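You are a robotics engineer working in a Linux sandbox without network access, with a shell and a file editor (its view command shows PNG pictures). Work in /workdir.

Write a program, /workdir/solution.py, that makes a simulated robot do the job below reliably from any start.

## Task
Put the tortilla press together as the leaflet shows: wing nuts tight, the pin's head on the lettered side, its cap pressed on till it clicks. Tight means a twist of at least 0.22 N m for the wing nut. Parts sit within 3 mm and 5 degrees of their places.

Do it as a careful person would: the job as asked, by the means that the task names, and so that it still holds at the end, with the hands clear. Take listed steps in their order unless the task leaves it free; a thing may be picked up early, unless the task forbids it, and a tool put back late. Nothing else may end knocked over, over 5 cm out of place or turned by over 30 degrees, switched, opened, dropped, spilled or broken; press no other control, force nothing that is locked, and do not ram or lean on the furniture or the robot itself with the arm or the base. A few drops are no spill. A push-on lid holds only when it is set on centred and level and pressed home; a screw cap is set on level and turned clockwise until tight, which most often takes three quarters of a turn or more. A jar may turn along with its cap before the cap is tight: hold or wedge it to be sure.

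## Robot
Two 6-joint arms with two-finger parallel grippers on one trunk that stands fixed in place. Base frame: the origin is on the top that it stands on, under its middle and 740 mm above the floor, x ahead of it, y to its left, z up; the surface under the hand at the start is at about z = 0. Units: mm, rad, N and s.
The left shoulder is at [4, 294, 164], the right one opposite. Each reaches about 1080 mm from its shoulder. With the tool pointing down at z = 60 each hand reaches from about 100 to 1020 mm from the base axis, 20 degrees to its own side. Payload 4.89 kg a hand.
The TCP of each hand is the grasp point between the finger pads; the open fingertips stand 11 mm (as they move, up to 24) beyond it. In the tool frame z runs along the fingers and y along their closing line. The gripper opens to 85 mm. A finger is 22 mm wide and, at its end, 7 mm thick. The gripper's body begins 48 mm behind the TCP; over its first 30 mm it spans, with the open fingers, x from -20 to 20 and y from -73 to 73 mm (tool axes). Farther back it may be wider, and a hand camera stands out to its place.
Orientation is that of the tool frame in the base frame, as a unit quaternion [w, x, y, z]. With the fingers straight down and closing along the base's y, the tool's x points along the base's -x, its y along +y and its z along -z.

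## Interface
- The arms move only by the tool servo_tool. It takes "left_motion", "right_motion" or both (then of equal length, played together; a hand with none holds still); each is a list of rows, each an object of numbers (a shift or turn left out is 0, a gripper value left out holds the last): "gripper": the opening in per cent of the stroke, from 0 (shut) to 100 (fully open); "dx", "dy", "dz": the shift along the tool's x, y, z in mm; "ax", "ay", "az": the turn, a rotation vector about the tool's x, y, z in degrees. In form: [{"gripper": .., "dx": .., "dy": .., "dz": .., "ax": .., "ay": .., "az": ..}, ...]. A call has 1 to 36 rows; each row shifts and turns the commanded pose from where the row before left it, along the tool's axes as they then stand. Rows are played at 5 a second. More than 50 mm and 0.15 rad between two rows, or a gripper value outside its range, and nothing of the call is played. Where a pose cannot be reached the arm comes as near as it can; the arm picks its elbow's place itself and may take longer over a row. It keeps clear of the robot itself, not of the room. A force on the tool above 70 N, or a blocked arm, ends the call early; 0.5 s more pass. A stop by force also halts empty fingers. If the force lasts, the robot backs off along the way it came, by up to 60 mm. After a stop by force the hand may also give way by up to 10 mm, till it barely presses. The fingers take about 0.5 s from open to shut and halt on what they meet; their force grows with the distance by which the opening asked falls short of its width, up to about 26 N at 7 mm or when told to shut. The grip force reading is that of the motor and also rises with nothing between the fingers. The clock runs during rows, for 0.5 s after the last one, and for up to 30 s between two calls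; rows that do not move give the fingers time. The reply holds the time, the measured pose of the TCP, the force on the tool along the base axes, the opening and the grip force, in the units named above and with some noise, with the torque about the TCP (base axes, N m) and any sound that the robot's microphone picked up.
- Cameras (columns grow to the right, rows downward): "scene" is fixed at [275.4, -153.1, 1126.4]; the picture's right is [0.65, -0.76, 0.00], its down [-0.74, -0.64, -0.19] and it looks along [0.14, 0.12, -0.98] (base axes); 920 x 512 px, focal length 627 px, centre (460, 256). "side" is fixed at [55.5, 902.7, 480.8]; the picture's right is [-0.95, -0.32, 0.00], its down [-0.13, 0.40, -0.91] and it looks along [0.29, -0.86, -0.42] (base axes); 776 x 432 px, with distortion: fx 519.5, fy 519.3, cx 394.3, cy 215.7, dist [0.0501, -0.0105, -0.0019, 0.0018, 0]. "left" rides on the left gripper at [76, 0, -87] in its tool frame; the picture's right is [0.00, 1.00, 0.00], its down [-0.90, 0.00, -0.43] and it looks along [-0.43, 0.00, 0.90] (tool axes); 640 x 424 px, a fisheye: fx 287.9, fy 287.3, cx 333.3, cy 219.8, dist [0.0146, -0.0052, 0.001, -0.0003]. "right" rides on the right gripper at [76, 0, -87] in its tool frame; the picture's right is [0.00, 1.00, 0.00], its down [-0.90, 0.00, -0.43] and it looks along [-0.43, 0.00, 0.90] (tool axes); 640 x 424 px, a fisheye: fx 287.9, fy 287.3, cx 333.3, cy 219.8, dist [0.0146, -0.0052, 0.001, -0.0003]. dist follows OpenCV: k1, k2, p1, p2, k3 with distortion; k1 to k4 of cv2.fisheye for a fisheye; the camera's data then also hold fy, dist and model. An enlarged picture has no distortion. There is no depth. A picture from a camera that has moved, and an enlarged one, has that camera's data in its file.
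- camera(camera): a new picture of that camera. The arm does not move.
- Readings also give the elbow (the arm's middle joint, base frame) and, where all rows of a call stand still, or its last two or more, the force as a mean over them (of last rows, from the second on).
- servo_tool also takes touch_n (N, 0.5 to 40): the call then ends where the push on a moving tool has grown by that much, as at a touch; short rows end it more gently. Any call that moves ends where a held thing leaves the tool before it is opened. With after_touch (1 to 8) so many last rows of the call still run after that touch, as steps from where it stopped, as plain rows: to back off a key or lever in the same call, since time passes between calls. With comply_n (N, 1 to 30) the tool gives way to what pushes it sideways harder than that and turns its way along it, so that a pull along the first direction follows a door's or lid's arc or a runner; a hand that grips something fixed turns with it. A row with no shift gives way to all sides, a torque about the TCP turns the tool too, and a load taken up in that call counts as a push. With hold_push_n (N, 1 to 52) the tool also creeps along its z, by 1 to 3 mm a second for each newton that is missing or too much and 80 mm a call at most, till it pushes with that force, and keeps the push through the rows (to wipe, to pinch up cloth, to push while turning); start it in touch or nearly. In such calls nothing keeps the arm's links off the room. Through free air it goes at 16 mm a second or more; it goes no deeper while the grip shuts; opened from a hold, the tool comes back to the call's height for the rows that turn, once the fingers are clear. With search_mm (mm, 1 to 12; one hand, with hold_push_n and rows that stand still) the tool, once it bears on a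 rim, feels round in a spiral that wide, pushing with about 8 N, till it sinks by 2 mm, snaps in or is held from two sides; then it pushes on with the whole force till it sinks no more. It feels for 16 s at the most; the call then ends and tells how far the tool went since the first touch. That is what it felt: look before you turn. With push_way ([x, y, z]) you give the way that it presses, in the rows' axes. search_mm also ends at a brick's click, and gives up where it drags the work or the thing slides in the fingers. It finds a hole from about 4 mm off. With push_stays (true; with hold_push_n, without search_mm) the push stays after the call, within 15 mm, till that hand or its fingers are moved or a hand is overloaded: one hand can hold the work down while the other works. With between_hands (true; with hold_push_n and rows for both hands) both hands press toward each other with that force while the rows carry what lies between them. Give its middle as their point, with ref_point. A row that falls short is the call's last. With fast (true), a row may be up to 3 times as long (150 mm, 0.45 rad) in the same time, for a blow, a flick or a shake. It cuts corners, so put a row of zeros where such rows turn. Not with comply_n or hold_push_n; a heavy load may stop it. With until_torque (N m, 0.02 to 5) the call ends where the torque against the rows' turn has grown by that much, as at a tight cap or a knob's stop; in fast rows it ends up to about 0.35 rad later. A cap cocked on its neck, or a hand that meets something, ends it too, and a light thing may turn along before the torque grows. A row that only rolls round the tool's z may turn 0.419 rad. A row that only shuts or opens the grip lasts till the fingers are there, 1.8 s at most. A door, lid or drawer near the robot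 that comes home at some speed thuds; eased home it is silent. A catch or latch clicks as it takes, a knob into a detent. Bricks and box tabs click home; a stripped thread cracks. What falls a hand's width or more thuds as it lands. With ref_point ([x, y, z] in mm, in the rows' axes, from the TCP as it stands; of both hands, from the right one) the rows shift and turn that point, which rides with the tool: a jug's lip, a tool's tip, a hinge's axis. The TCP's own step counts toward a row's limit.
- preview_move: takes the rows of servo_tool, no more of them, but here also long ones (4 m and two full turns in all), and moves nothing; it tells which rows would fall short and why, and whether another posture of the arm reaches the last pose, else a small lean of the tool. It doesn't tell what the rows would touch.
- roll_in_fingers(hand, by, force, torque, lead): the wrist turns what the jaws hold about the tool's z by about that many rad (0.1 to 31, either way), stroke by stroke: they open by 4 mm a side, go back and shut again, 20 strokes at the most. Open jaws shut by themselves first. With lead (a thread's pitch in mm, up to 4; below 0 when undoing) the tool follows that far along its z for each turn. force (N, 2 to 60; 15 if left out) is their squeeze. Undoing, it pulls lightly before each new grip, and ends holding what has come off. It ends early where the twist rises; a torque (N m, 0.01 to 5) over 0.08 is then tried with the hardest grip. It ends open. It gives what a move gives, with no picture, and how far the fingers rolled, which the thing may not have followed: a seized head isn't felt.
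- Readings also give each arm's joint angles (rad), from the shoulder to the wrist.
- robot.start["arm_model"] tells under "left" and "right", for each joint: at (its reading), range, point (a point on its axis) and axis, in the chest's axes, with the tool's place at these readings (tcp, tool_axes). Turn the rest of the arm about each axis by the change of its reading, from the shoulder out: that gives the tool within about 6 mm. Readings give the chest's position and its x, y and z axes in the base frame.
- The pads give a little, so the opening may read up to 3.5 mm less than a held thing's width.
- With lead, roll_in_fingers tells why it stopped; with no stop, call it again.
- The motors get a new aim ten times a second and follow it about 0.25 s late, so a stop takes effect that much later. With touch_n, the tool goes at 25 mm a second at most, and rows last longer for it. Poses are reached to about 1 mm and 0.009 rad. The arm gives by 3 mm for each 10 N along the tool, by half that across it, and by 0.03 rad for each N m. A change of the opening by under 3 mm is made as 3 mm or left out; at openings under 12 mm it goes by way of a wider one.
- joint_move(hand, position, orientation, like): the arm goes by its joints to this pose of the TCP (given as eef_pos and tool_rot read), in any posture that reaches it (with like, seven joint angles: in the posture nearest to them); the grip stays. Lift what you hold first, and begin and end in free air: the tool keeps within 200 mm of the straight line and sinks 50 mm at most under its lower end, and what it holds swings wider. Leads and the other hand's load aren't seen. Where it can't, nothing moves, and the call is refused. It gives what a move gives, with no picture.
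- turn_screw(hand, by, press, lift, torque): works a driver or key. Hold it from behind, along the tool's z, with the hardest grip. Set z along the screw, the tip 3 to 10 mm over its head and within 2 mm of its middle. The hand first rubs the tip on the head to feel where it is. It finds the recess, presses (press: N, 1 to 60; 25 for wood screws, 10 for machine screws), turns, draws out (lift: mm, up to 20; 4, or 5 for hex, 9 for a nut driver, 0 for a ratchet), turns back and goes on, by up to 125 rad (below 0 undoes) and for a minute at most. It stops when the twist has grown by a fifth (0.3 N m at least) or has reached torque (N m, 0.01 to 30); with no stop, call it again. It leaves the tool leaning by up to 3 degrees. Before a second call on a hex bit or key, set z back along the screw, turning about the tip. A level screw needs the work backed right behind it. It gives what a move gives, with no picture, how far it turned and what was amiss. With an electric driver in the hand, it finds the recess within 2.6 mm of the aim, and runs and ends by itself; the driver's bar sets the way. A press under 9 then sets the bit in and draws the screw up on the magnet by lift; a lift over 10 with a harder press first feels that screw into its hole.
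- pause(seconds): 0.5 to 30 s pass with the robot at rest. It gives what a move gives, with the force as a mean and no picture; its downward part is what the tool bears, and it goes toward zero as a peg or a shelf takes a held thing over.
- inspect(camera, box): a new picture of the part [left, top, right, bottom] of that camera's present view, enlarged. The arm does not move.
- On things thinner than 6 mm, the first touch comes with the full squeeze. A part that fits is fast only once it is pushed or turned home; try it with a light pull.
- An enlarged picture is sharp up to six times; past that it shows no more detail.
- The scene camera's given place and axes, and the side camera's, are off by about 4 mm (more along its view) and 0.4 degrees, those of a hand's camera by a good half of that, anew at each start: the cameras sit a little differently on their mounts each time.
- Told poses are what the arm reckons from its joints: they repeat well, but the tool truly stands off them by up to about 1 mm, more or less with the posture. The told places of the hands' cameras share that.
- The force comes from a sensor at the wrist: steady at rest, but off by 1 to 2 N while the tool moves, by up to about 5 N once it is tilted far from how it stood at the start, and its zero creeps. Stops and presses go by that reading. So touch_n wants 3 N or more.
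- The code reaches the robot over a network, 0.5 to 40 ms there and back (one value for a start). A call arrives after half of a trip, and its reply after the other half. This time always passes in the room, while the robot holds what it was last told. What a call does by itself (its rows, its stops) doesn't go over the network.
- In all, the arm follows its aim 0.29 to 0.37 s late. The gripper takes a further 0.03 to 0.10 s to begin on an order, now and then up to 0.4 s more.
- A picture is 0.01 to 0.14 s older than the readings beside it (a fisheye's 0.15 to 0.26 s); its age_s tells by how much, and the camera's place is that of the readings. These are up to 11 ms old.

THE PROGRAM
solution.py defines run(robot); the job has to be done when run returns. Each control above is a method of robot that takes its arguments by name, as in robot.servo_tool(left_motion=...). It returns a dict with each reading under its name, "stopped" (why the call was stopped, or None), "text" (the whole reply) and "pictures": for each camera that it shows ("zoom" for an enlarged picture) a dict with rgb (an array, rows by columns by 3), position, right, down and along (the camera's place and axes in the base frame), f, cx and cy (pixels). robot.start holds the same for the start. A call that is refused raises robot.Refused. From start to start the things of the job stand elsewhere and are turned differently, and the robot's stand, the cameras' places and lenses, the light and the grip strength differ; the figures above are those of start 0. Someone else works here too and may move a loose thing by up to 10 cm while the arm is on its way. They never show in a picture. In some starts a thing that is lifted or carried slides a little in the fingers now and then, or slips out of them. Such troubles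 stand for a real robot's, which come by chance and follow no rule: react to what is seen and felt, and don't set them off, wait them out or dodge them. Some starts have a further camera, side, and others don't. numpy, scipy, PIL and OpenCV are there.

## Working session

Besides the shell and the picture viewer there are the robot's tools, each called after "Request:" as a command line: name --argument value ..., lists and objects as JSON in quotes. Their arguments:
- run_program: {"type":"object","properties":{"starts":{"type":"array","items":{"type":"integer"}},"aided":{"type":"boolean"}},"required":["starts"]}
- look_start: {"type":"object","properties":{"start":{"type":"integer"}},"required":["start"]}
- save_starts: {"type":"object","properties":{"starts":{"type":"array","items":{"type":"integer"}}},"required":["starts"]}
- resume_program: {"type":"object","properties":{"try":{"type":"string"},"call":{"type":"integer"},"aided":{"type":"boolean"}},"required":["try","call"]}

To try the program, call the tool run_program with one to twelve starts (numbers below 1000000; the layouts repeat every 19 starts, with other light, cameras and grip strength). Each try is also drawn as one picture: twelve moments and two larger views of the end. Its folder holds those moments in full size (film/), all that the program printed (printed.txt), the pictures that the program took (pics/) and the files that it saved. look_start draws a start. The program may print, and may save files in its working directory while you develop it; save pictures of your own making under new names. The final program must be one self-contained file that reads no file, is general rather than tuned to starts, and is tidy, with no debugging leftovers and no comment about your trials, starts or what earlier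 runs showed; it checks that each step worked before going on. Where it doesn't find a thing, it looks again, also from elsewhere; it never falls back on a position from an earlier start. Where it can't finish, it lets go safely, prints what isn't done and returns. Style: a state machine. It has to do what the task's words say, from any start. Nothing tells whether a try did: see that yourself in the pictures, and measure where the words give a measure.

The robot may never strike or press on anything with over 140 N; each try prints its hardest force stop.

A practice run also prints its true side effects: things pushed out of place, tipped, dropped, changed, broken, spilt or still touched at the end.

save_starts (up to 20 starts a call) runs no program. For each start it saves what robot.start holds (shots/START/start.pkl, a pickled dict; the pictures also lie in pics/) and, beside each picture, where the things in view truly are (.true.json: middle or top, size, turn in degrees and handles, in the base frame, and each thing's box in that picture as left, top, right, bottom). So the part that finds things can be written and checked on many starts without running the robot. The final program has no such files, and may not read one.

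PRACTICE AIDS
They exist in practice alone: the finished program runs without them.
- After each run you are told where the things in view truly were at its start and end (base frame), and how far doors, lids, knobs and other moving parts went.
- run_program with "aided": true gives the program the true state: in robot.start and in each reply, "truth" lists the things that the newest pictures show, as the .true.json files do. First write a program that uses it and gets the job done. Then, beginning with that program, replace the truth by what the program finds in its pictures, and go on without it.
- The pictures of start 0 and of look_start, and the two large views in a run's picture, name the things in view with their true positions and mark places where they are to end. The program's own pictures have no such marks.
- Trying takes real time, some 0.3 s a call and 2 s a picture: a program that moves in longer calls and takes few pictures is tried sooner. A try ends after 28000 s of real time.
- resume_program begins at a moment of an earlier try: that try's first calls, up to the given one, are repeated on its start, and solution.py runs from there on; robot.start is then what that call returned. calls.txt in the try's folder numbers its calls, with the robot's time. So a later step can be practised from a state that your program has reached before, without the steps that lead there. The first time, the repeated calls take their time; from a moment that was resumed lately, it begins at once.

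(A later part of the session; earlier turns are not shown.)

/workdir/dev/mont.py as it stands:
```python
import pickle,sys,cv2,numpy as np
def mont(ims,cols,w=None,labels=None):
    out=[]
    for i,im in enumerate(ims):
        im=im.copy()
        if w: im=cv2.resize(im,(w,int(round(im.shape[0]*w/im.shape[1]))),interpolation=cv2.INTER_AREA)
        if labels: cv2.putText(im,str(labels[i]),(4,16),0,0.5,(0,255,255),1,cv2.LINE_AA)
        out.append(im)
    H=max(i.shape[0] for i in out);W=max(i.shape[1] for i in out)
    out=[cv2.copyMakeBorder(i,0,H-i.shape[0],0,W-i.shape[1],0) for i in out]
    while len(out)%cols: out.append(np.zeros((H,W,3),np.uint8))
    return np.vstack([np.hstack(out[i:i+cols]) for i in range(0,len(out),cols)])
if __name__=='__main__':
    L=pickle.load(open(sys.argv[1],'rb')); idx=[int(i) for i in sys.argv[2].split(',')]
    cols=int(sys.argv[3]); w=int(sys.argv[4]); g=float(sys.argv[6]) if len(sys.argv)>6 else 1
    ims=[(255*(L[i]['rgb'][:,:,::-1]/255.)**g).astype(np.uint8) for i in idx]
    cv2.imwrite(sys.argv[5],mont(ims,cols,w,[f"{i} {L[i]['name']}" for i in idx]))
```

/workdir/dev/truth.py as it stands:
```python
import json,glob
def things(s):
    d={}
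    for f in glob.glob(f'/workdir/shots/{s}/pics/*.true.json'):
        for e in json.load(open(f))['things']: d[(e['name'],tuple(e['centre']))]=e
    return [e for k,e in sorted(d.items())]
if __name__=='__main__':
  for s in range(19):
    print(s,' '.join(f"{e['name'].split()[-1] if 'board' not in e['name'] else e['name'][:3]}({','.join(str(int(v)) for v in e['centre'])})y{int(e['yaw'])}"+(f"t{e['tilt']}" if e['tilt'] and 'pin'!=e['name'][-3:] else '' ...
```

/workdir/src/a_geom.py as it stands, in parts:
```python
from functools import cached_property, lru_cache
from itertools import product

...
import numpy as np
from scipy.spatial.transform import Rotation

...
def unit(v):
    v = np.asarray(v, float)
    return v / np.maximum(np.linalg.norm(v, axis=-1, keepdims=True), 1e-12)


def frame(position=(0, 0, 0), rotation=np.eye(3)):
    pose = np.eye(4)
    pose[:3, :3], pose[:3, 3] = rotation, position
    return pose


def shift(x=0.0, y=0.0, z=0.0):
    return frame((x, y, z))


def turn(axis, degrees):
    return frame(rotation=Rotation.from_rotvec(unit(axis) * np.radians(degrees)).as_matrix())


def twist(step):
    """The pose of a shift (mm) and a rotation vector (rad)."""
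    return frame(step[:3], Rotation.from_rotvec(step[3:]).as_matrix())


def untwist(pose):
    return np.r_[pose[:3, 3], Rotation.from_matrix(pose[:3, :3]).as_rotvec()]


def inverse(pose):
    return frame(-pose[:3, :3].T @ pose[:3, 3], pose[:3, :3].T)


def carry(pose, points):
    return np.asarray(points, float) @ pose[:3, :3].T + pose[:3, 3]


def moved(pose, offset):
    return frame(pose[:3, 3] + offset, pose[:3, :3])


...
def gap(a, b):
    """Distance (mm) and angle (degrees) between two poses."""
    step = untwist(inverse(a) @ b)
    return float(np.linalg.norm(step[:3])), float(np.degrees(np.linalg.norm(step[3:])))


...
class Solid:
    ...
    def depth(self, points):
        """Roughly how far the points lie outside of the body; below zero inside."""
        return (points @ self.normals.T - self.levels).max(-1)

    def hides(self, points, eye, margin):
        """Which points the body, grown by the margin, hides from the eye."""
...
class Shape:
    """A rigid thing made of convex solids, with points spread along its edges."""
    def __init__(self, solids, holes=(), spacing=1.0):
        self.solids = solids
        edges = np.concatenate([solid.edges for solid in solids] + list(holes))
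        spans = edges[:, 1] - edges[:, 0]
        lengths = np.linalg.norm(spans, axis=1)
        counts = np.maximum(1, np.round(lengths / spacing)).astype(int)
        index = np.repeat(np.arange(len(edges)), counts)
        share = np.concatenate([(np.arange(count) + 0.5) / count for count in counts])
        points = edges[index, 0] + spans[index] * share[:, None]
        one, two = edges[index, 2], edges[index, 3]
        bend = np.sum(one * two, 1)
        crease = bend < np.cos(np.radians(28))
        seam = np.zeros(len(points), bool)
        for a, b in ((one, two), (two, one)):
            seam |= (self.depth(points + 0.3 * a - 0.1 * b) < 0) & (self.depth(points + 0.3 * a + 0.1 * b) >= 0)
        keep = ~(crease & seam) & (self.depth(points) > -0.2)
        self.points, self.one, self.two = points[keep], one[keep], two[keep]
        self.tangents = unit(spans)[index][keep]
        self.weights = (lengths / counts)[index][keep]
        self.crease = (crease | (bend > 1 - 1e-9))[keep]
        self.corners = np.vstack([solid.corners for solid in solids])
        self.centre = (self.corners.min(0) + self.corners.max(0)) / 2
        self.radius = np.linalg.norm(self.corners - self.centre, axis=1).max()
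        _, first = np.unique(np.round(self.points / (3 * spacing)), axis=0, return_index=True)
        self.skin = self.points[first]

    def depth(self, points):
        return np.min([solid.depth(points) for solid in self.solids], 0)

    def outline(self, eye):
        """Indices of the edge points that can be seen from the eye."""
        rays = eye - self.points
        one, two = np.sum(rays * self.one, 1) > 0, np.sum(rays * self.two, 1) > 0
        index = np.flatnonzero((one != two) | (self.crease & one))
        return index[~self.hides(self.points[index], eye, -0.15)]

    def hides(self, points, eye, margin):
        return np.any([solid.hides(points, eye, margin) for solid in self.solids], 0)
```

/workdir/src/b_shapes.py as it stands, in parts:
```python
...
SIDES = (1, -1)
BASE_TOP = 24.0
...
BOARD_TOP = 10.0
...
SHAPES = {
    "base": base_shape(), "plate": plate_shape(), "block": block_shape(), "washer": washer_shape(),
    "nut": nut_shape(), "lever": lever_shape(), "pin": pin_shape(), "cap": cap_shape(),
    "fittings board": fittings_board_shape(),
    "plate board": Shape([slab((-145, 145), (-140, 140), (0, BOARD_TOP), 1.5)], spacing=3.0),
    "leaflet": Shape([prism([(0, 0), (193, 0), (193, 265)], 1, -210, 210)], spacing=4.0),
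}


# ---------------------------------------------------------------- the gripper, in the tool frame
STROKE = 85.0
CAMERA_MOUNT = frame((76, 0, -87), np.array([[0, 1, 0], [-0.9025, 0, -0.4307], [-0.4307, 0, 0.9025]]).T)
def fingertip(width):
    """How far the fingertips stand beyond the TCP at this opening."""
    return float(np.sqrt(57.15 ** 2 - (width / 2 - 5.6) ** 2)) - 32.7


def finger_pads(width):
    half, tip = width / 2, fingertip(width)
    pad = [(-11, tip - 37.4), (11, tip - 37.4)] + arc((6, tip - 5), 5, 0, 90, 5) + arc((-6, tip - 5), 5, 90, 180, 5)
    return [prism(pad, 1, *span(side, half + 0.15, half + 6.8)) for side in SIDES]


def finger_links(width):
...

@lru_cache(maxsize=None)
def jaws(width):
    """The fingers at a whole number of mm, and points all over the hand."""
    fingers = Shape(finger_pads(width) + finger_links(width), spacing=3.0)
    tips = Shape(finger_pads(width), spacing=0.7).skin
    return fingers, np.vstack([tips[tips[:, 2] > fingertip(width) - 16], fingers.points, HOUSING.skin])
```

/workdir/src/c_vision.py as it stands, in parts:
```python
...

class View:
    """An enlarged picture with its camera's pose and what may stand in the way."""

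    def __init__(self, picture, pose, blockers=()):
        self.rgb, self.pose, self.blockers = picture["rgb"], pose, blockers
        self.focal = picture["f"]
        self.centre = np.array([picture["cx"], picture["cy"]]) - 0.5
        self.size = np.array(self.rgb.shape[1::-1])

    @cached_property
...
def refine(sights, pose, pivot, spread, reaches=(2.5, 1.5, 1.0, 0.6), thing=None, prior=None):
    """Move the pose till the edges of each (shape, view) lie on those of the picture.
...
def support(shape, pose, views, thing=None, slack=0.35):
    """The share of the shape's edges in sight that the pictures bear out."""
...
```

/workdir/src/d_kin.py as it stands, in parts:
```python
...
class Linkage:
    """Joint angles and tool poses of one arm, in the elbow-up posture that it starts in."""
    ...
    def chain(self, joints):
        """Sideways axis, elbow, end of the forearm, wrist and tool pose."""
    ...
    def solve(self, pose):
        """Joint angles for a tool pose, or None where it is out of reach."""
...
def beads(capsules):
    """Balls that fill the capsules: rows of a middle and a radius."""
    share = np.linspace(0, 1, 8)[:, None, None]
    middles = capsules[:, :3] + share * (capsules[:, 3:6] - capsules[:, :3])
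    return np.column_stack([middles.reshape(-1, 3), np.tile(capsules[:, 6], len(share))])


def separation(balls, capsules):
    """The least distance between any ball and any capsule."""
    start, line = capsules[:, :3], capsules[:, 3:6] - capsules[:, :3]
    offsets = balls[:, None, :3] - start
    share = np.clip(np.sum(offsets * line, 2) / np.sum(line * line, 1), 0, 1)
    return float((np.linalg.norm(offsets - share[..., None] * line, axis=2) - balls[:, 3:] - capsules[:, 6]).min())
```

View /workdir/my/a.png

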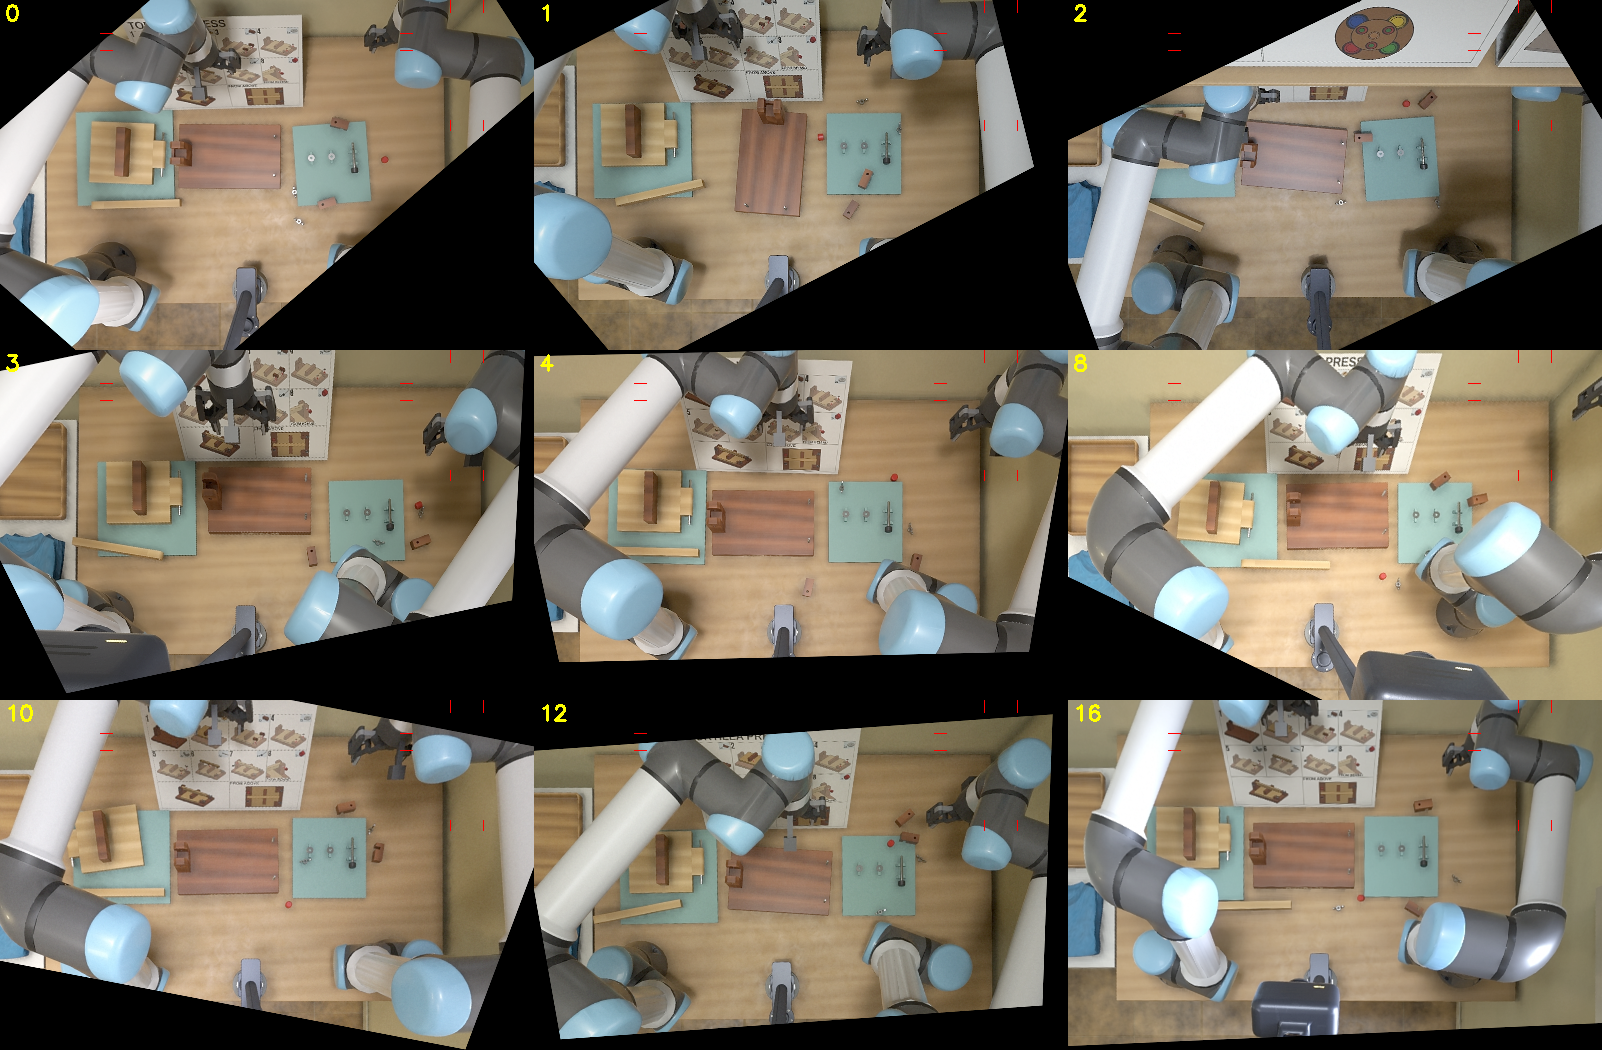

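```bash
cd /workdir; df -h . | tail -1; cat runs/004_start0/pics/006_zoom.json; echo; head -5 runs/004_start0/calls.txt; grep -n "preview" -A3 runs/00*/printed.txt | head -20
cat > src/e_room.py <<'E'


# ---------------------------------------------------------------- the room

MAST = np.array([[0, 0, 20, 0, 0, 60, 85], [0, 0, 60, -20, 0, 1000, 45]], float)


class Trouble(Exception):
    """A step did not go as it should."""


class Thing:
    """Something on the table, with its pose as last seen or carried."""

    def __init__(self, kind, pose):
        self.kind, self.shape, self.pose = kind, SHAPES[kind], pose

    @property
    def middle(self):
        return carry(self.pose, self.shape.centre)

    def distance(self, balls):
        return self.shape.distance(carry(inverse(self.pose), balls[:, :3]), balls[:, 3])


class Room:
    """The table with its things, and the walls ahead and to the right with their shelf and sill."""

    def __init__(self):
        self.things = []
        self.top, self.front, self.right = 0.0, np.inf, -np.inf

    def all(self, kind):
        return [thing for thing in self.things if thing.kind == kind]

    def first(self, kind):
        return next(iter(self.all(kind)), None)

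    def wall_distance(self, balls):
        x, y, z, radius = balls.T
        shelf = np.maximum(self.front - 235 - x, 770 - z)
        sill = np.max([y - self.right - 60, x - self.front + 600, 320 - z], 0)
        return float((np.min([self.front - x, y - self.right, shelf, sill], 0) - radius).min())

    def thing_distance(self, balls, ignore=()):
        return min([float((balls[:, 2] - balls[:, 3]).min()) - self.top]
                   + [thing.distance(balls) for thing in self.things if thing not in ignore])

    def hand_distance(self, tool, width, ignore=()):
        """The least gap between the hand, finely modelled, and the table or a thing on it."""
        fingers, points = jaws(round(width))
        world = carry(tool, points)
        least = float(world[:, 2].min()) - self.top
        for thing in self.things:
            if thing not in ignore and np.linalg.norm(thing.middle - tool[:3, 3]) < thing.shape.radius + 170:
                near = thing.shape.distance(carry(inverse(thing.pose), world))
                if near < 12:
                    near = min(near, fingers.distance(carry(inverse(tool) @ thing.pose, thing.shape.skin)))
                least = min(least, near)
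        return least

    def height(self, point, ignore=()):
        """The top of whatever flat thing lies under the point."""
        tops = [0.0]
        for thing in self.things:
            if thing.kind in FLATS and thing not in ignore:
                top = thing.pose[2, 3] + FLATS[thing.kind]
                if thing.shape.solids[0].depth(carry(inverse(thing.pose), [point[0], point[1], top - 4])) < 0:
                    tops.append(top)
        return max(tops)
E
cat > src/f_arm.py <<'E'


# ---------------------------------------------------------------- moving an arm

DOWN = turn(Y, 180)
ROW_LIMIT = 36
FREE_STRIDE, NEAR_STRIDE, ROW_TURN = 46.0, 14.0, 8.2
THING_MARGIN, WALL_MARGIN, OWN_MARGIN, PARTNER_MARGIN = 14.0, 4.0, 12.0, 25.0


def upright(position, yaw=0.0, pitch=0.0):
    """A tool pose with the fingers down; at yaw 0 the camera is on the robot's side."""
    return frame(position, (turn(Z, yaw) @ DOWN @ turn(Y, pitch))[:3, :3])


def between(start, end, stride=NEAR_STRIDE, swing=ROW_TURN):
    """Evenly spaced poses along the straight way from start, up to and with the end."""
    distance, degrees = gap(start, end)
    count = max(1, int(np.ceil(max(distance / stride, degrees / swing))))
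    step = untwist(inverse(start) @ end)
    return [start @ twist(step * (k + 1) / count) for k in range(count)]


def rows_through(start, poses):
    rows = []
    for pose in poses:
        step = untwist(inverse(start) @ pose)
        rows.append(dict(zip(("dx", "dy", "dz", "ax", "ay", "az"), np.r_[step[:3], np.degrees(step[3:])].tolist())))
        start = pose
    return rows


def effort(one, two):
    """Roughly the seconds that the way between two sets of joint angles takes."""
    return float(np.linalg.norm((np.asarray(one) - two) * (2.6, 2.2, 1.8, 1.4, 1.4, 1.3)))


def carry_balls(pose, balls):
    return np.column_stack([carry(pose, balls[:, :3]), balls[:, 3]])


class Arm:
    """One arm: its readings, what it holds, and moves that keep clear of the room."""

    def __init__(self, robot, name, room):
        self.robot, self.name, self.room = robot, name, room
        self.linkage = Linkage(robot.start["arm_model"][name], np.array(robot.start["chest position"]))
        self.partner, self.load, self.hold = None, None, None
        self.mount = CAMERA_MOUNT
        self.note(robot.start)

    def note(self, reply):
        w, x, y, z = reply[f"{self.name}_tool_rot"]
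        self.stand(frame(reply[f"{self.name}_eef_pos"], Rotation.from_quat([x, y, z, w]).as_matrix()))
        self.joints = np.delete(reply[f"{self.name}_joint angles"], 2)
        self.width = float(np.clip(reply[f"{self.name}_width"], 0, STROKE))
        self.force = np.array(reply[f"{self.name}_wrist_force"])
        self.torque = np.array(reply[f"{self.name}_wrist_torque"])

    def stand(self, pose):
        self.pose = pose
        if self.load:
            self.load.pose = pose @ self.hold

    # The room that a posture leaves

    def hand(self, tool, width=None):
        """Balls round the hand and what it holds."""
        balls = hand_balls(round(self.width if width is None else width))
        if self.load:
            balls = np.vstack([balls, carry_balls(self.hold, self.load.shape.balls)])
        return carry_balls(tool, balls)

    def body(self, joints=None):
        """Capsules round the whole arm."""
        capsules, tool = self.linkage.capsules(self.joints if joints is None else joints)
        hand = self.hand(tool)
        return np.vstack([capsules, np.column_stack([hand[:, :3], hand[:, :3] + 0.01, hand[:, 3]])])

    def clearance(self, postures, others=None, with_hand=True, width=None):
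        """The least room, beyond the margins, at these joint angles. Others are the partner's capsules."""
        others = np.vstack([MAST, self.partner.body() if others is None else others])
        links, hands, own = [], [], np.inf
        for joints in postures:
            capsules, tool = self.linkage.capsules(joints)
            hand = self.hand(tool, width)
            own = min(own, separation(np.vstack([beads(capsules[5:]), hand]), capsules[:3]),
                      separation(hand, capsules[4:6]))
            links.append(beads(capsules[2:]))
            hands.append(hand)
        whole = np.vstack(links + hands)
        return min(own - OWN_MARGIN, separation(whole, others) - PARTNER_MARGIN,
                   self.room.wall_distance(whole) - WALL_MARGIN,
                   self.room.thing_distance(whole if with_hand else np.vstack(links), [self.load]) - THING_MARGIN)

    def reaches(self, pose, others=None, with_hand=True, width=None):
        """The joint angles for a pose that leaves room enough, else None."""
        joints = self.linkage.solve(pose)
        if joints is not None and self.clearance([joints], others, with_hand, width) >= 0:
            return joints
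        return None

    def overhead(self, pose, others=None, width=None):
        """The lowest pose straight over this one from which the arm may swing freely."""
        return next((above for above in (moved(pose, rise * Z) for rise in range(0, 241, 20))
                     if self.reaches(above, others, width=width) is not None), None)

    # Finding a way

    def postures_between(self, start, end, fineness):
        count = max(1, int(np.ceil(effort(start, end) * fineness)))
        return [start + (end - start) * (k + 1) / count for k in range(count)]

    def waypoints(self, ends):
        """Postures to try on a way: over its ends, then all over the room."""
        for joints, rise in product(ends, (70, 150, 260)):
            yield moved(self.linkage.chain(joints)[-1], rise * Z)
        chance = np.random.default_rng(0)
        for _ in range(300):
            yield upright(chance.uniform((230, -450, 170), (560, 450, 460)), chance.uniform(-180, 180))

    def route(self, start, goal):
        """The corners of a short free way through joint space, or None."""
        least = min(0.0, self.clearance([start]) - 1)
        nodes, free = [start, goal], {}
        spare = (joints for joints in map(self.reaches, self.waypoints([start, goal])) if joints is not None)
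        for extra in (0, 6, 15, 25):
            nodes += islice(spare, extra)
            costs = np.array([[effort(a, b) + 0.3 for b in nodes] for a in nodes])
            while True:
                for (a, b), clear in free.items():
                    costs[a, b] = costs[b, a] = costs[a, b] * clear
                before = dijkstra(costs, indices=1, return_predecessors=True)[1]
                if before[0] < 0:
                    break
                way = [0]
                while way[-1] != 1:
                    way.append(before[way[-1]])
                for a, b in zip(way, way[1:]):
                    if (a, b) not in free:
                        steps = self.postures_between(nodes[a], nodes[b], 14)
                        free[a, b] = self.clearance(steps[::-5]) >= least and self.clearance(steps) >= least
                    if not free[a, b]:
                        break
                else:
                    return [nodes[k] for k in way]
        return None

    def sweep(self, corners):
        """Tool poses, a row apart, along a way through joint space."""
        poses = [self.linkage.chain(corners[0])[-1]]
        for start, end in zip(corners, corners[1:]):
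            fine = [self.linkage.chain(joints)[-1] for joints in self.postures_between(start, end, 30)]
            for pose, after in zip(fine, fine[1:]):
                distance, degrees = gap(poses[-1], after)
                if distance > FREE_STRIDE or degrees > ROW_TURN:
                    poses.append(pose)
            poses.append(fine[-1])
        return poses[1:]

    # Moving

    def call(self, rows, **options):
        reply = self.robot.servo_tool(**{f"{self.name}_motion": rows}, **options)
        self.note(reply)
        self.partner.note(reply)
        return reply

    def follow(self, poses):
        """Go through poses that lie a row apart."""
        steps = [step for start, end in zip([self.pose] + poses, poses) for step in between(start, end, 49.5, 8.5)]
        rows = rows_through(self.pose, steps) + [{}]
        for first in range(0, len(rows), ROW_LIMIT):
            reply = self.call(rows[first:first + ROW_LIMIT])
            if reply["stopped"]:
                raise Trouble(f"the {self.name} arm was stopped: {reply['stopped']}")
        if gap(self.pose, poses[-1])[0] > 9:
            raise Trouble(f"the {self.name} arm fell short")

    def glide(self, pose, stride=NEAR_STRIDE):
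        self.follow(between(self.pose, pose, stride))

    def settle(self, pose, within=0.25):
        """Take out what is left between the tool's pose and the wanted one."""
        for _ in range(4):
            distance, degrees = gap(self.pose, pose)
            if distance < within and degrees < 0.3:
                return
            self.glide(pose)

    def travel(self, goal):
        """Rise out of the clutter, swing over, and sink to the goal."""
        leave, enter = self.overhead(self.pose), self.overhead(goal)
        leave = self.pose if leave is None else leave
        start = self.joints if leave is self.pose else self.linkage.solve(leave)
        corners = None if enter is None else self.route(start, self.linkage.solve(enter))
        if corners is None:
            raise Trouble(f"no free way for the {self.name} arm")
        poses = between(self.pose, leave, 25) if gap(self.pose, leave)[0] > 1 else []
        poses += self.sweep(corners)[:-1] + [enter]
        self.follow(poses + (between(enter, goal, 25) if gap(enter, goal)[0] > 1 else []))

    def open(self, width=STROKE):
        if abs(width - self.width) > 2.5:
            self.call([{"gripper": 100 * min(width, STROKE) / STROKE}, {}])

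    def shut(self):
        self.call([{"gripper": 0}, {}])

    # Taking pictures

    def eye(self, tool=None):
        return (self.pose if tool is None else tool) @ self.mount

    def blockers(self):
        """What may stand between this camera and a thing."""
        return ([(None, jaws(round(self.width))[0], self.pose, 1.0)]
                + [(thing, thing.shape, thing.pose, 0.5) for thing in self.room.things])

    def picture(self, box):
        picture = self.robot.inspect(camera=self.name, box=[int(edge) for edge in box])["pictures"]["zoom"]
        self.stand(camera_pose(picture) @ inverse(CAMERA_MOUNT))
        return View(picture, self.eye(), self.blockers())

    def zoom(self, point, size):
        """An enlarged picture of what lies within the size (mm) round the point."""
        lens = self.robot.start["pictures"][self.name]
        sight = carry(inverse(self.eye()), point)
        limits = np.array(lens["rgb"].shape[1::-1])
        half = np.clip(lens["f"] * np.arctan(size / 2 / np.linalg.norm(sight)), 54, 150)
        middle = np.clip(fisheye_pixels(lens, sight), half, limits - half)
        return self.picture(np.r_[middle - half, middle + half])
E
python3 - <<'E'
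import re
p='/workdir/src/a_geom.py'; s=open(p).read()
s=s.replace("from itertools import product","from itertools import islice, product")
s=s.replace("from scipy.spatial.transform","from scipy.sparse.csgraph import dijkstra\nfrom scipy.spatial.transform")
s=s.replace("""        self.centre = (self.corners.min(0) + self.corners.max(0)) / 2
""","""        self.centre = (self.corners.min(0) + self.corners.max(0)) / 2
        self.half = np.ptp(self.corners, axis=0) / 2
""")
s=s.replace("""    def outline(self, eye):
        \"\"\"Indices""","""    def distance(self, points, radii=0.0):
        \"\"\"The least gap to balls round these points; exact only where it is small.\"\"\"
        gaps = (np.abs(points - self.centre) - self.half).max(1) - radii
        near = gaps < 16
        if near.any():
            gaps[near] = np.maximum(gaps[near], self.depth(points[near]) - np.broadcast_to(radii, gaps.shape)[near])
        return float(gaps.min())

    @cached_property
    def balls(self):
        \"\"\"A few balls that cover the edges: rows of a middle and a radius.\"\"\"
        _, first = np.unique(np.round(self.skin / 22), axis=0, return_index=True)
        return np.column_stack([self.skin[first], np.full(len(first), 8.0)])

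    def outline(self, eye):
        \"\"\"Indices""")
open(p,'w').write(s)
p='/workdir/src/b_shapes.py'; s=open(p).read()
s=s.replace("""spacing=4.0),
}
""","""spacing=4.0),
}
FLATS = {"base": BASE_TOP, "plate": 18.0, "fittings board": BOARD_TOP, "plate board": BOARD_TOP}
""")
s+='''

@lru_cache(maxsize=None)
def hand_balls(width):
    """Balls that cover the hand: rows of a middle and a radius."""
    half, tip = width / 2, fingertip(width)
    balls = [(0, 0, -121, 44), (0, 0, -72, 30), (54, 0, -101, 31), (84, 0, -101, 32), (-43, 0, -103, 29)]
    for side in SIDES:
        balls += [(0, side * (half + 5), tip - 8, 13.5), (0, side * (half + 6), tip - 27, 16),
                  (0, side * (half + 17), tip - 52, 26), (0, side * (40 + 0.3 * half), -66 - 0.55 * half, 32)]
    return np.array(balls, float)
'''
open(p,'w').write(s)
p='/workdir/src/c_vision.py'; s=open(p).read()
s=s.replace('''class View:
''','''def camera_pose(picture):
    axes = np.column_stack([picture["right"], picture["down"], picture["along"]])
    return frame(picture["position"], Rotation.from_matrix(axes).as_matrix())


def fisheye_pixels(lens, points):
    """Where points, given in the camera's frame, lie in its wide picture."""
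    slant = np.arctan2(np.linalg.norm(points[..., :2], axis=-1, keepdims=True), points[..., 2:])
    bent = slant * (1 + sum(k * slant ** (2 * n + 2) for n, k in enumerate(lens["dist"])))
    return unit(points[..., :2]) * bent * (lens["f"], lens["fy"]) + (lens["cx"], lens["cy"])


class View:
''')
open(p,'w').write(s)
E
python3 - <<'E'
import sys; sys.path.insert(0,'/workdir/dev')
from lib import *
for w in (0,20,40,60,85):
    f,P=jaws(w); B=hand_balls(w)
    d=(np.linalg.norm(P[:,None]-B[:,:3],axis=2)-B[:,3]).min(1)
    print(w,len(P),d.max().round(1),P[d.argmax()].round())
print({k:(len(s.balls),len(s.skin),len(s.points)) for k,s in SHAPES.items()})
print(CAMERA_MOUNT, np.linalg.det(CAMERA_MOUNT))
print(upright((0,0,0)).round(2))
E
```

```text
/dev/vda        252G  1.7G   80G   2% /
{"position": [276.3, -114.5, 287.1], "right": [-0.7057, 0.7085, 0.0046], "down": [0.6406, 0.6351, 0.4318], "along": [0.303, 0.3077, -0.9019], "f": 352.7, "cx": 320.6, "cy": 215.2, "age_s": 0.196}
1 2.5 s servo_tool
2 5.6 s servo_tool
3 6.7 s servo_tool
4 8.0 s servo_tool
5 8.0 s inspect
0 1036 4.7 [-18.  43. -34.]
20 1134 6.6 [-18.  52. -39.]
40 1130 9.8 [-18.   7. -37.]
60 1142 11.7 [-18.  14. -35.]
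85 1058 15.3 [-18.  23. -37.]
{'base': (125, 795, 6030), 'plate': (113, 555, 4584), 'block': (26, 194, 592), 'washer': (1, 48, 312), 'nut': (6, 254, 824), 'lever': (27, 321, 1021), 'pin': (5, 516, 3192), 'cap': (2, 284, 912), 'fittings board': (70, 608, 4456), 'plate board': (52, 380, 3316), 'leaflet': (135, 245, 707)}
[[  0.      -0.9025  -0.4307  76.    ]
 [  1.       0.       0.       0.    ]
 [  0.      -0.4307   0.9025 -87.    ]
 [  0.       0.       0.       1.    ]] 1.00000874
[[-1.  0.  0.  0.]
 [ 0.  1.  0.  0.]
 [-0.  0. -1.  0.]
 [ 0.  0.  0.  1.]]
```

```bash
cd /workdir; cat dev/ex2.py | head -24; grep -n "grip\|pic" runs/004_start0/printed.txt | head -24; python3 dev/mont.py runs/004_start0/log.pkl 0,1,2,3,4,5,6,7,8 5 380 my/a.png 0.6
python3 - <<'E'
p='/workdir/src/a_geom.py'; s=open(p).read()
s=s.replace("""        _, first = np.unique(np.round(self.skin / 22), axis=0, return_index=True)
        return np.column_stack([self.skin[first], np.full(len(first), 8.0)])
""","""        cells = np.unique(np.round((self.skin - self.centre) / 28), axis=0, return_inverse=True)[1].ravel()
        groups = [self.skin[cells == cell] for cell in range(cells.max() + 1)]
        return np.array([np.append(group.mean(0), np.linalg.norm(group - group.mean(0), axis=1).max())
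                         for group in groups])
""")
open(p,'w').write(s)
E
```

```text
def run(robot):
    a=A(robot)
    try: body(a)
    finally: a.save()
def body(a):
    a.go('left',[450,330,330])
    h='right'
    a.go(h,[330,-60,200],down(45))
    for g in (100,70,45,25,0):
        r=a.grip(h,g); a.go(h,a.p[h])
        w=r[h+'_width']
        a.zoom(h,[0,0,0]+a.p[h]+a.R[h]@[0,0,0],w+60,f'fing {w}')
        if g in(100,0):
            a.shot(h,f'fing {w}')
            a.zoom(h,a.p[h]+a.R[h]@[0,w/2+3,0],55,f'fing {w}')
    # touch the table
    a.go(h,[230,0,150],down(60))
    for g in (0,25,50,75,100):
        a.grip(h,g); a.go(h,[230,0,32])
        a.go(h,[230,0,5],step=1.0,settle=0,touch_n=4)
        print('touch',a.last[h+'_width'],a.last[h+'_eef_pos'],a.last[h+'_wrist_force'])
        r=a.r.pause(seconds=0.6); print(r[h+'_eef_pos'],r[h+'_wrist_force']); 
        if g==0: print(a.last['text'])
        a.go(h,[230,0,40])
3:grip right 100 85.2 0.0
5:pic 0 fing 85.2 352.7
6:pic 1 fing 85.2 287.9
7:pic 2 fing 85.2 1090.2
8:grip right 70 60.1 0.0
10:pic 3 fing 60.1 455.1
11:grip right 45 38.1 0.2
13:pic 4 fing 38.1 586.9
14:grip right 25 21.1 0.2
16:pic 5 fing 21.1 757.9
17:grip right 0 0.0 20.5
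19:pic 6 fing 0.0 1081.9
20:pic 7 fing 0.0 287.9
21:pic 8 fing 0.0 1190.8
23:grip right 0 0.0 19.4
34:left_gripper_force: 0.0
42:right_gripper_force: 20.5
50:grip right 25 20.8 0.1
56:grip right 50 42.8 0.0
62:grip right 75 63.9 0.0
68:grip right 100 84.9 0.0
76:pic 9 nut 58 25 2255.9
78:pic 10 nut 148 -30 2255.9
80:pic 11 nut 148 -45 2255.9
```

View /workdir/my/a.png

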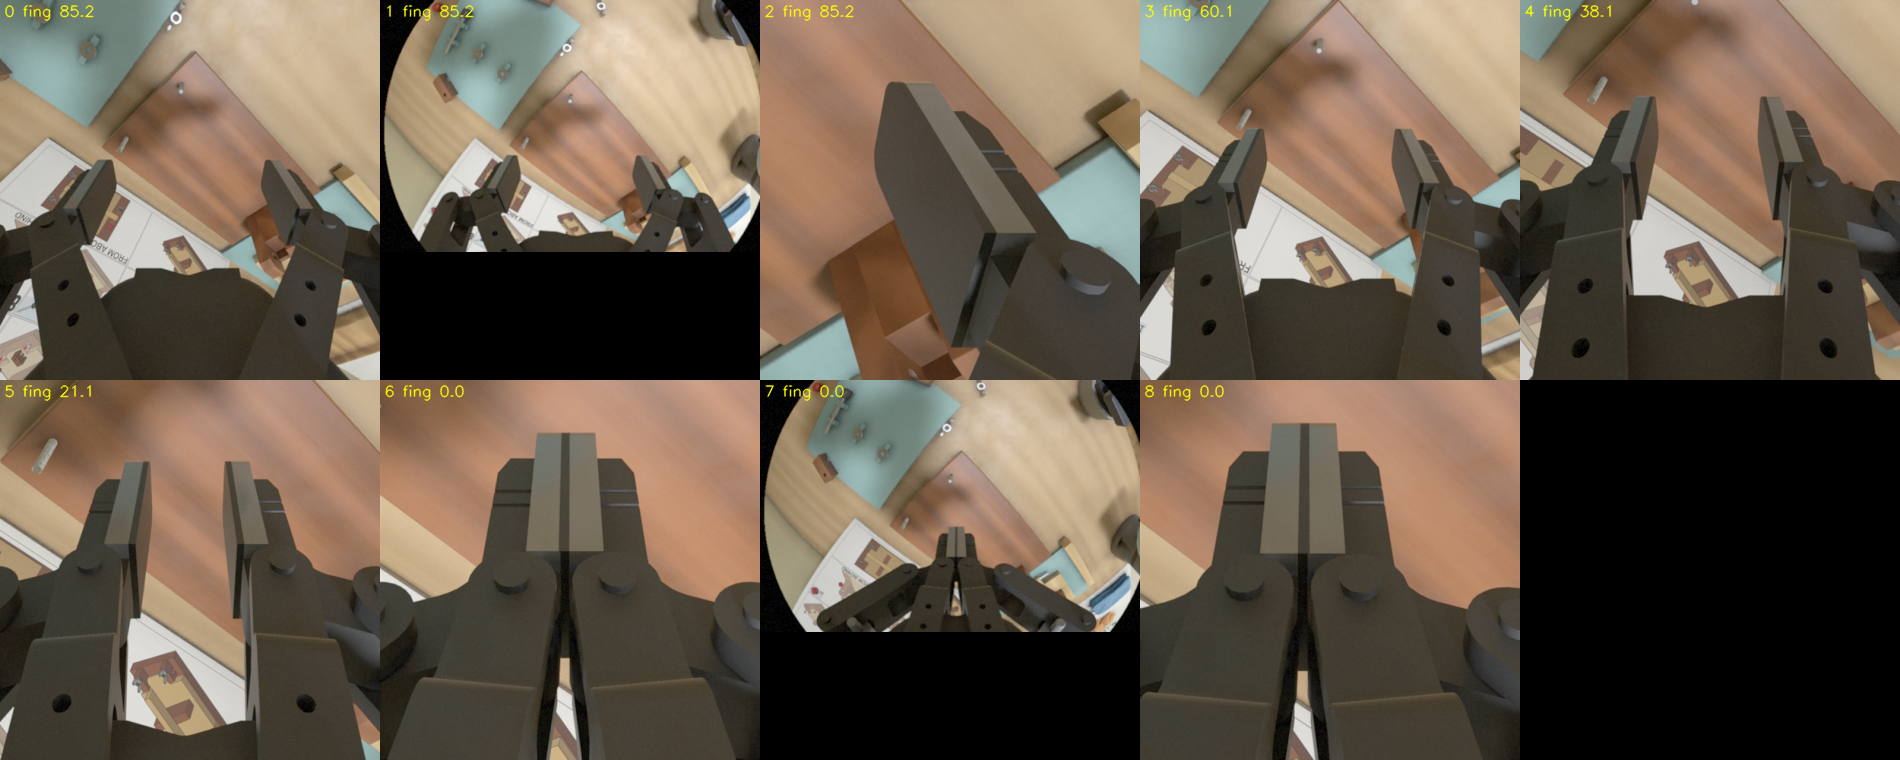

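```bash
cd /workdir; cat > src/g_eyes.py <<'E'


# ---------------------------------------------------------------- looking

def calibrate(arm):
    """Find how the camera truly sits on the hand, from the finger pads at two openings."""
    sights = []
    for width, spots, size in ((21.25, (0,), 66), (STROKE, (-45, 45), 58)):
        arm.open(width)
        arm.call([{}])
        pads, links = Shape(finger_pads(width), spacing=0.7), Shape(finger_links(width), spacing=9.0)
        for spot in spots:
            view = arm.zoom(carry(arm.pose, (4, spot, fingertip(width) - 22)), size)
            view.pose, view.blockers = CAMERA_MOUNT, [(None, links, frame(), 0.3)]
            sights.append((pads, view))
    arm.mount = fit_mount(sights)


def fit_mount(sights):
    fits = [refine(sights, shift(*CAMERA_MOUNT[:3, 2] * along), CAMERA_MOUNT, (3, 3, 5, 0.3, 0.3, 0.3),
                   (4, 3, 2, 1, 0.6, 0.4, 0.3), prior=frame()) for along in (0, -4, 4)]
    best = max(fits, key=lambda fit: sum(support(shape, fit, [view], slack=0.15) for shape, view in sights))
    return inverse(best) @ CAMERA_MOUNT


def sighting(point, distance, slant, yaw, pitch=0.0):
    """The tool pose whose camera sees the point so far off and so many degrees from the tool's z."""
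    spot = CAMERA_MOUNT[:3, 3] + distance * np.array([-np.sin(np.radians(slant)), 0, np.cos(np.radians(slant))])
    return upright(point, yaw, pitch) @ shift(*-spot)


def viewpoint(arm, point, distance, cost, thing=None):
    """The cheapest free pose with a clear sight of the point. The cost rates the direction to the camera."""
    options = []
    for far, slant, yaw, pitch in product((1, 1.35), (0, 27), range(-180, 180, 30), (0, 22, -22)):
        pose = sighting(point, far * distance, slant, yaw, pitch)
        joints = arm.linkage.solve(pose)
        if joints is not None:
            options.append((cost(unit(arm.eye(pose)[:3, 3] - point)) + effort(arm.joints, joints) + 6 * far, pose))
    for _, pose in sorted(options, key=lambda option: option[0]):
        if arm.reaches(pose) is not None and not any(
                other.shape.hides(carry(inverse(other.pose), [point]), carry(inverse(other.pose), arm.eye(pose)[:3, 3]), 0)
                for other in arm.room.things if other is not thing and other.kind not in FLATS):
            return pose
    return None
E
cat > dev/harness.py <<'E'


# ================================================================ DEV HARNESS
import pickle, time, traceback
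class Tap:
    def __init__(s, robot):
        s.r, s.start, s.Refused, s.n, s.last, s.calls = robot, robot.start, robot.Refused, 0, robot.start, []
        s.truth = {}
        s.see(robot.start)
    def see(s, r):
        t = r.get('truth')
        if t: s.truth = t
    def __getattr__(s, name):
        f = getattr(s.r, name)
        def call(**kw):
            s.n += 1
            r = f(**kw); s.last = r; s.see(r)
            for p in r.get('pictures', {}).values(): p['call'] = s.n
            s.calls.append((s.n, name, kw, {k: v for k, v in r.items() if k != 'pictures'}))
            return r
        return call
_view_init = View.__init__
def _vi(self, picture, *a, **k):
    _view_init(self, picture, *a, **k); self.call = picture.get('call')
View.__init__ = _vi
def shape_key(shape):
    return next((k for k, v in SHAPES.items() if v is shape), None)
def pack(view):
    return dict(call=view.call, pose=view.pose, f=view.focal, c=view.centre + .5, tool=view.blockers[0][2] if view.blockers else None,
                blockers=[(id(o), shape_key(s), p, m) for o, s, p, m in view.blockers])
LOG = []
def save(tap):
    pickle.dump(dict(log=LOG, calls=tap.calls, start={k: v for k, v in tap.start.items() if k != 'pictures'}), open('log.pkl', 'wb'))
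np.set_printoptions(precision=2, suppress=True, linewidth=160)
def true_pose(e):
    kind = {'press base': 'base', 'top plate': 'plate', 'press lever': 'lever', 'lever pin': 'pin', 'bearing block': 'block', 'pin cap': 'cap',
            'wing nut': 'nut', 'press leaflet': 'leaflet'}.get(e['name'], e['name'])
    R = turn(Z, e['yaw'] + (90 if kind == 'leaflet' else 0))
    if kind == 'pin': R = R @ turn(X, -90)
    elif e['tilt'] > 30: R = R @ turn(X, e['tilt'])
    return kind, moved(R @ shift(*-SHAPES[kind].centre), e['centre'])
def setup(robot):
    tap = Tap(robot); room = Room()
    arms = [Arm(tap, n, room) for n in ('left', 'right')]
    arms[0].partner, arms[1].partner = arms[::-1]
    return tap, room, arms
E
cat > dev/build.sh <<'E'
#!/bin/bash
# usage: build.sh [dev tail file]   (no argument: the final program)
cd /workdir
if [ -z "$1" ]; then cat src/*.py > solution.py; else cat src/*.py dev/harness.py "$@" > solution.py; fi
python3 -c "import ast;ast.parse(open('solution.py').read())" && wc -l solution.py
E
chmod +x dev/build.sh
cat > dev/x1.py <<'E'
def run(robot):
    tap, room, arms = setup(robot)
    try: body(tap, room, arms)
    except Exception: traceback.print_exc()
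    save(tap)
def body(tap, room, arms):
    L, R = arms
    room.top = 200
    L.travel(upright((340, 420, 420))); print(L.pose[:3, 3], tap.last['t'])
    R.travel(upright((346, -200, 450))); print(R.pose[:3, 3], tap.last['t'])
    room.top = 0
    for a in arms:
        t = time.process_time(); calibrate(a)
        print(a.name, 'mount', untwist(inverse(CAMERA_MOUNT) @ a.mount) * (1, 1, 1, 1000, 1000, 1000), time.process_time() - t)
    R.travel(upright((380, -100, 200)))
    for d in ((.3, 0, 0), (.3, 0, 0), (-.3, 0, 0), (-.3, 0, 0), (0, .3, 0), (0, -.3, 0), (0, 0, .3), (0, 0, -.3), (1, 0, 0), (-1, 0, 0), (0, 1, 0), (0, -1, 0), (10, 0, 0), (-10, 0, 0), (0, 10, 0), (0, -10, 0), (0, 0, 10), (0, 0, -10)):
        p = R.pose; R.glide(moved(p, d)); a = R.pose[:3, 3] - p[:3, 3]
        R.call([{}]); print(d, a, R.pose[:3, 3] - p[:3, 3])
    R.travel(upright((380, -200, 300)))
    rng = np.random.default_rng(1)
    for a in (R, L):
        n = 0
        while n < 70:
            sgn = 1 if a is L else -1
            pose = upright(rng.uniform((100, 100, 20), (330, 520, 200)) * (1, sgn, 1), rng.uniform(-180, 180), rng.choice([0, 0, 30, -30, 55, -55]))
            if n > 55: pose = upright(rng.uniform((100, -400, 20), (500, 0, 200)) * (1, sgn, 1), rng.uniform(-180, 180), rng.choice([0, 0, 30, -30, 55, -55]))
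            q = a.linkage.solve(pose)
            if q is None or a.clearance([q], with_hand=False) > 15: continue
            n += 1
            qs = [a.joints + (q - a.joints) * k for k in np.linspace(0, 1, 37)[1:] ** .6]
            try: r = tap.preview_move(**{a.name + '_motion': rows_through(a.pose, [a.linkage.chain(k)[-1] for k in qs])})
            except tap.Refused as e: print('refused', e); continue
            LOG.append(dict(arm=a.name, qs=qs, other=a.partner.joints, r={k: v for k, v in r.items() if k != 'pictures'}))
            if n < 6: print(r['text'])
        if a is R:
            R.travel(upright((560, -380, 420))); L.travel(upright((380, 200, 300)))
E
dev/build.sh dev/x1.py
```

```text
1061 solution.py
```

Request:
run_program --starts '[0]' --aided true

```text
start 0: the program ran to its end; ended at 0 s after 0 calls; force stops 0; side effects: none; picture: runs/005_start0/film.png
truly, at the start (base frame, mm): press base middle [386.0, 58.0, 56.0], turned -91.0 degrees; top plate middle [398.0, 358.0, 38.0], turned -93.0 degrees; press lever middle [248.0, 334.0, 22.0], turned -89.0 degrees; lever pin middle [379.0, -308.0, 21.0], turned -86.0 degrees; bearing block middle [246.0, -227.0, 22.0], turned 107.0 degrees; washer middle [380.0, -182.0, 19.0], turned 4.0 degrees; bearing block middle [479.0, -267.0, 22.0], turned 74.0 degrees; washer middle [384.0, -242.0, 19.0], turned 4.0 degrees; pin cap middle [374.0, -402.0, 9.0], turned -112.0 degrees; wing nut middle [279.0, -132.0, 10.0], turned -170.0 degrees; wing nut middle [192.0, -144.0, 10.0], turned 58.0 degrees; press leaflet middle [628.0, 52.0, 133.0], turned -89.0 degrees; fittings board middle [364.0, -244.0, 11.0], turned -86.0 degrees
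truly, at the end (base frame, mm): press base middle [386.0, 58.0, 56.0], turned -91.0 degrees; top plate middle [398.0, 358.0, 38.0], turned -93.0 degrees; press lever middle [248.0, 334.0, 22.0], turned -89.0 degrees; lever pin middle [379.0, -308.0, 21.0], turned -86.0 degrees; bearing block middle [246.0, -227.0, 22.0], turned 107.0 degrees; washer middle [380.0, -182.0, 19.0], turned 4.0 degrees; bearing block middle [479.0, -267.0, 22.0], turned 74.0 degrees; washer middle [384.0, -242.0, 19.0], turned 4.0 degrees; pin cap middle [374.0, -402.0, 9.0], turned -112.0 degrees; wing nut middle [279.0, -132.0, 10.0], turned -170.0 degrees; wing nut middle [192.0, -144.0, 10.0], turned 58.0 degrees; press leaflet middle [628.0, 52.0, 133.0], turned -89.0 degrees; fittings board middle [364.0, -244.0, 11.0], turned -86.0 degrees
Traceback (most recent call last):
  File "solution.py", line 1028, in run
    try: body(tap, room, arms)
         ~~~~^^^^^^^^^^^^^^^^^
  File "solution.py", line 1034, in body
    L.travel(upright((340, 420, 420))); print(L.pose[:3, 3], tap.last['t'])
    ~~~~~~~~^^^^^^^^^^^^^^^^^^^^^^^^^^
  File "solution.py", line 900, in travel
    raise Trouble(f"no free way for the {self.name} arm")
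<run_path>.Trouble: no free way for the left arm
```

```bash
cd /workdir; python3 - <<'E'
p='/workdir/src/e_room.py'; s=open(p).read()
s=s.replace("self.top, self.front, self.right = 0.0, np.inf, -np.inf","self.front, self.right = np.inf, -np.inf")
s=s.replace(".min()) - self.top]",".min())]").replace(".min()) - self.top\n",".min())\n")
open(p,'w').write(s)
p='/workdir/src/b_shapes.py'; s=open(p).read()
s=s.replace("""spacing=4.0),
}""","""spacing=4.0),
    "unseen": Shape([box((300, 900), (-800, 800), (0, 220))], spacing=50.0),
}""")
open(p,'w').write(s)
p='/workdir/dev/x1.py'; s=open(p).read()
s=s.replace("room.top = 200","room.things=[Thing('unseen',frame())]").replace("room.top = 0","room.things=[]")
open(p,'w').write(s)
E
cat > dev/fake.py <<'E'
# kinematic stand-in for the robot: perfect motion, blank pictures
from lib import *
import lib
class Fake:
    class Refused(Exception): pass
    def __init__(s,n):
        s.start=start(n); s.start['truth']=things(n); s.st={k:v for k,v in s.start.items() if k!='pictures'}; s.t=0; s.L={}; s.P={}; s.trace=[]
        for h in('left','right'):
            s.L[h]=Linkage(s.start['arm_model'][h],np.array(s.start['chest position']))
            w,x,y,z=s.start[h+'_tool_rot']; s.P[h]=frame(s.start[h+'_eef_pos'],Rotation.from_quat([x,y,z,w]).as_matrix())
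    def servo_tool(s,left_motion=None,right_motion=None,**kw):
        for h,rows in(('left',left_motion),('right',right_motion)):
            if not rows: continue
            assert len(rows)<=36
            for r in rows:
                v=np.array([r.get(k,0) for k in('dx','dy','dz','ax','ay','az')],float); v[3:]=np.radians(v[3:])
                assert np.linalg.norm(v[:3])<=50 and (np.linalg.norm(v[3:])<=.15 or (not v[:5].any() and abs(v[5])<=.419)) or abs(v[5])<=.419 and not v[3:5].any(),v
                s.P[h]=s.P[h]@twist(v)
                if 'gripper' in r: s.st[h+'_width']=r['gripper']*.85
            s.t+=.2*len(rows)+.5
            q=s.L[h].solve(s.P[h]); assert q is not None,(h,s.P[h])
            x,y,z,w=Rotation.from_matrix(s.P[h][:3,:3]).as_quat()
            s.st.update({h+'_eef_pos':s.P[h][:3,3].tolist(),h+'_tool_rot':[w,x,y,z],h+'_joint angles':np.insert(q,2,0).tolist()})
        return dict(s.st,t=s.t,stopped=None,text='')
    def preview_move(s,**kw): return dict(text='')
    def inspect(s,camera,box):
        c=s.P[camera]@CAMERA_MOUNT
        return dict(pictures={'zoom':dict(rgb=np.zeros((64,64,3),np.uint8),position=c[:3,3],right=c[:3,0],down=c[:3,1],along=c[:3,2],f=100,cx=32,cy=32)})
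    def camera(s,camera):
        p=s.inspect(camera,None)['pictures']['zoom']; return dict(pictures={camera:dict(s.start['pictures'][camera],**{k:p[k] for k in('position','right','down','along')})})
def load(*tails):
    g={}
    exec(compile(''.join(open(f).read() for f in sorted(glob.glob('/workdir/src/*.py'))+['/workdir/dev/harness.py']+list(tails)),'sol','exec'),g)
    return g
if __name__=='__main__':
    os.chdir('/tmp'); g=load('/workdir/dev/'+sys.argv[1])
    for n in sys.argv[2].split(','):
        t=time.time(); f=Fake(int(n)); g['run'](f); print('start',n,'sim',round(f.t),'cpu',round(time.time()-t,1))
E
cd dev; python3 fake.py x1.py 0 2>&1 | tail -32
```

```text
[ 346. -200.  450.] 5.6
left mount [ 0.   -0.   -0.01  0.    0.    0.  ] 0.11986463300000005
right mount [ 0.   -0.   -0.01  0.    0.    0.  ] 0.07359976699999993
(0.3, 0, 0) [0.3 0.  0. ] [0.3 0.  0. ]
(0.3, 0, 0) [ 0.3  0.  -0. ] [ 0.3  0.  -0. ]
(-0.3, 0, 0) [-0.3  0.   0. ] [-0.3  0.   0. ]
(-0.3, 0, 0) [-0.3  0.   0. ] [-0.3  0.   0. ]
(0, 0.3, 0) [0.  0.3 0. ] [0.  0.3 0. ]
(0, -0.3, 0) [ 0.  -0.3  0. ] [ 0.  -0.3  0. ]
(0, 0, 0.3) [0.  0.  0.3] [0.  0.  0.3]
(0, 0, -0.3) [-0.   0.  -0.3] [-0.   0.  -0.3]
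(1, 0, 0) [1. 0. 0.] [1. 0. 0.]
(-1, 0, 0) [-1.  0.  0.] [-1.  0.  0.]
(0, 1, 0) [0. 1. 0.] [0. 1. 0.]
(0, -1, 0) [ 0. -1.  0.] [ 0. -1.  0.]
(10, 0, 0) [10.  0.  0.] [10.  0.  0.]
(-10, 0, 0) [-10.   0.   0.] [-10.   0.   0.]
(0, 10, 0) [ 0. 10.  0.] [ 0. 10.  0.]
(0, -10, 0) [  0. -10.   0.] [  0. -10.   0.]
(0, 0, 10) [ 0.  0. 10.] [ 0.  0. 10.]
(0, 0, -10) [ -0.   0. -10.] [ -0.   0. -10.]










start 0 sim 48 cpu 1.2
```

```bash
cd /workdir; dev/build.sh dev/x1.py
```

```text
1062 solution.py
```

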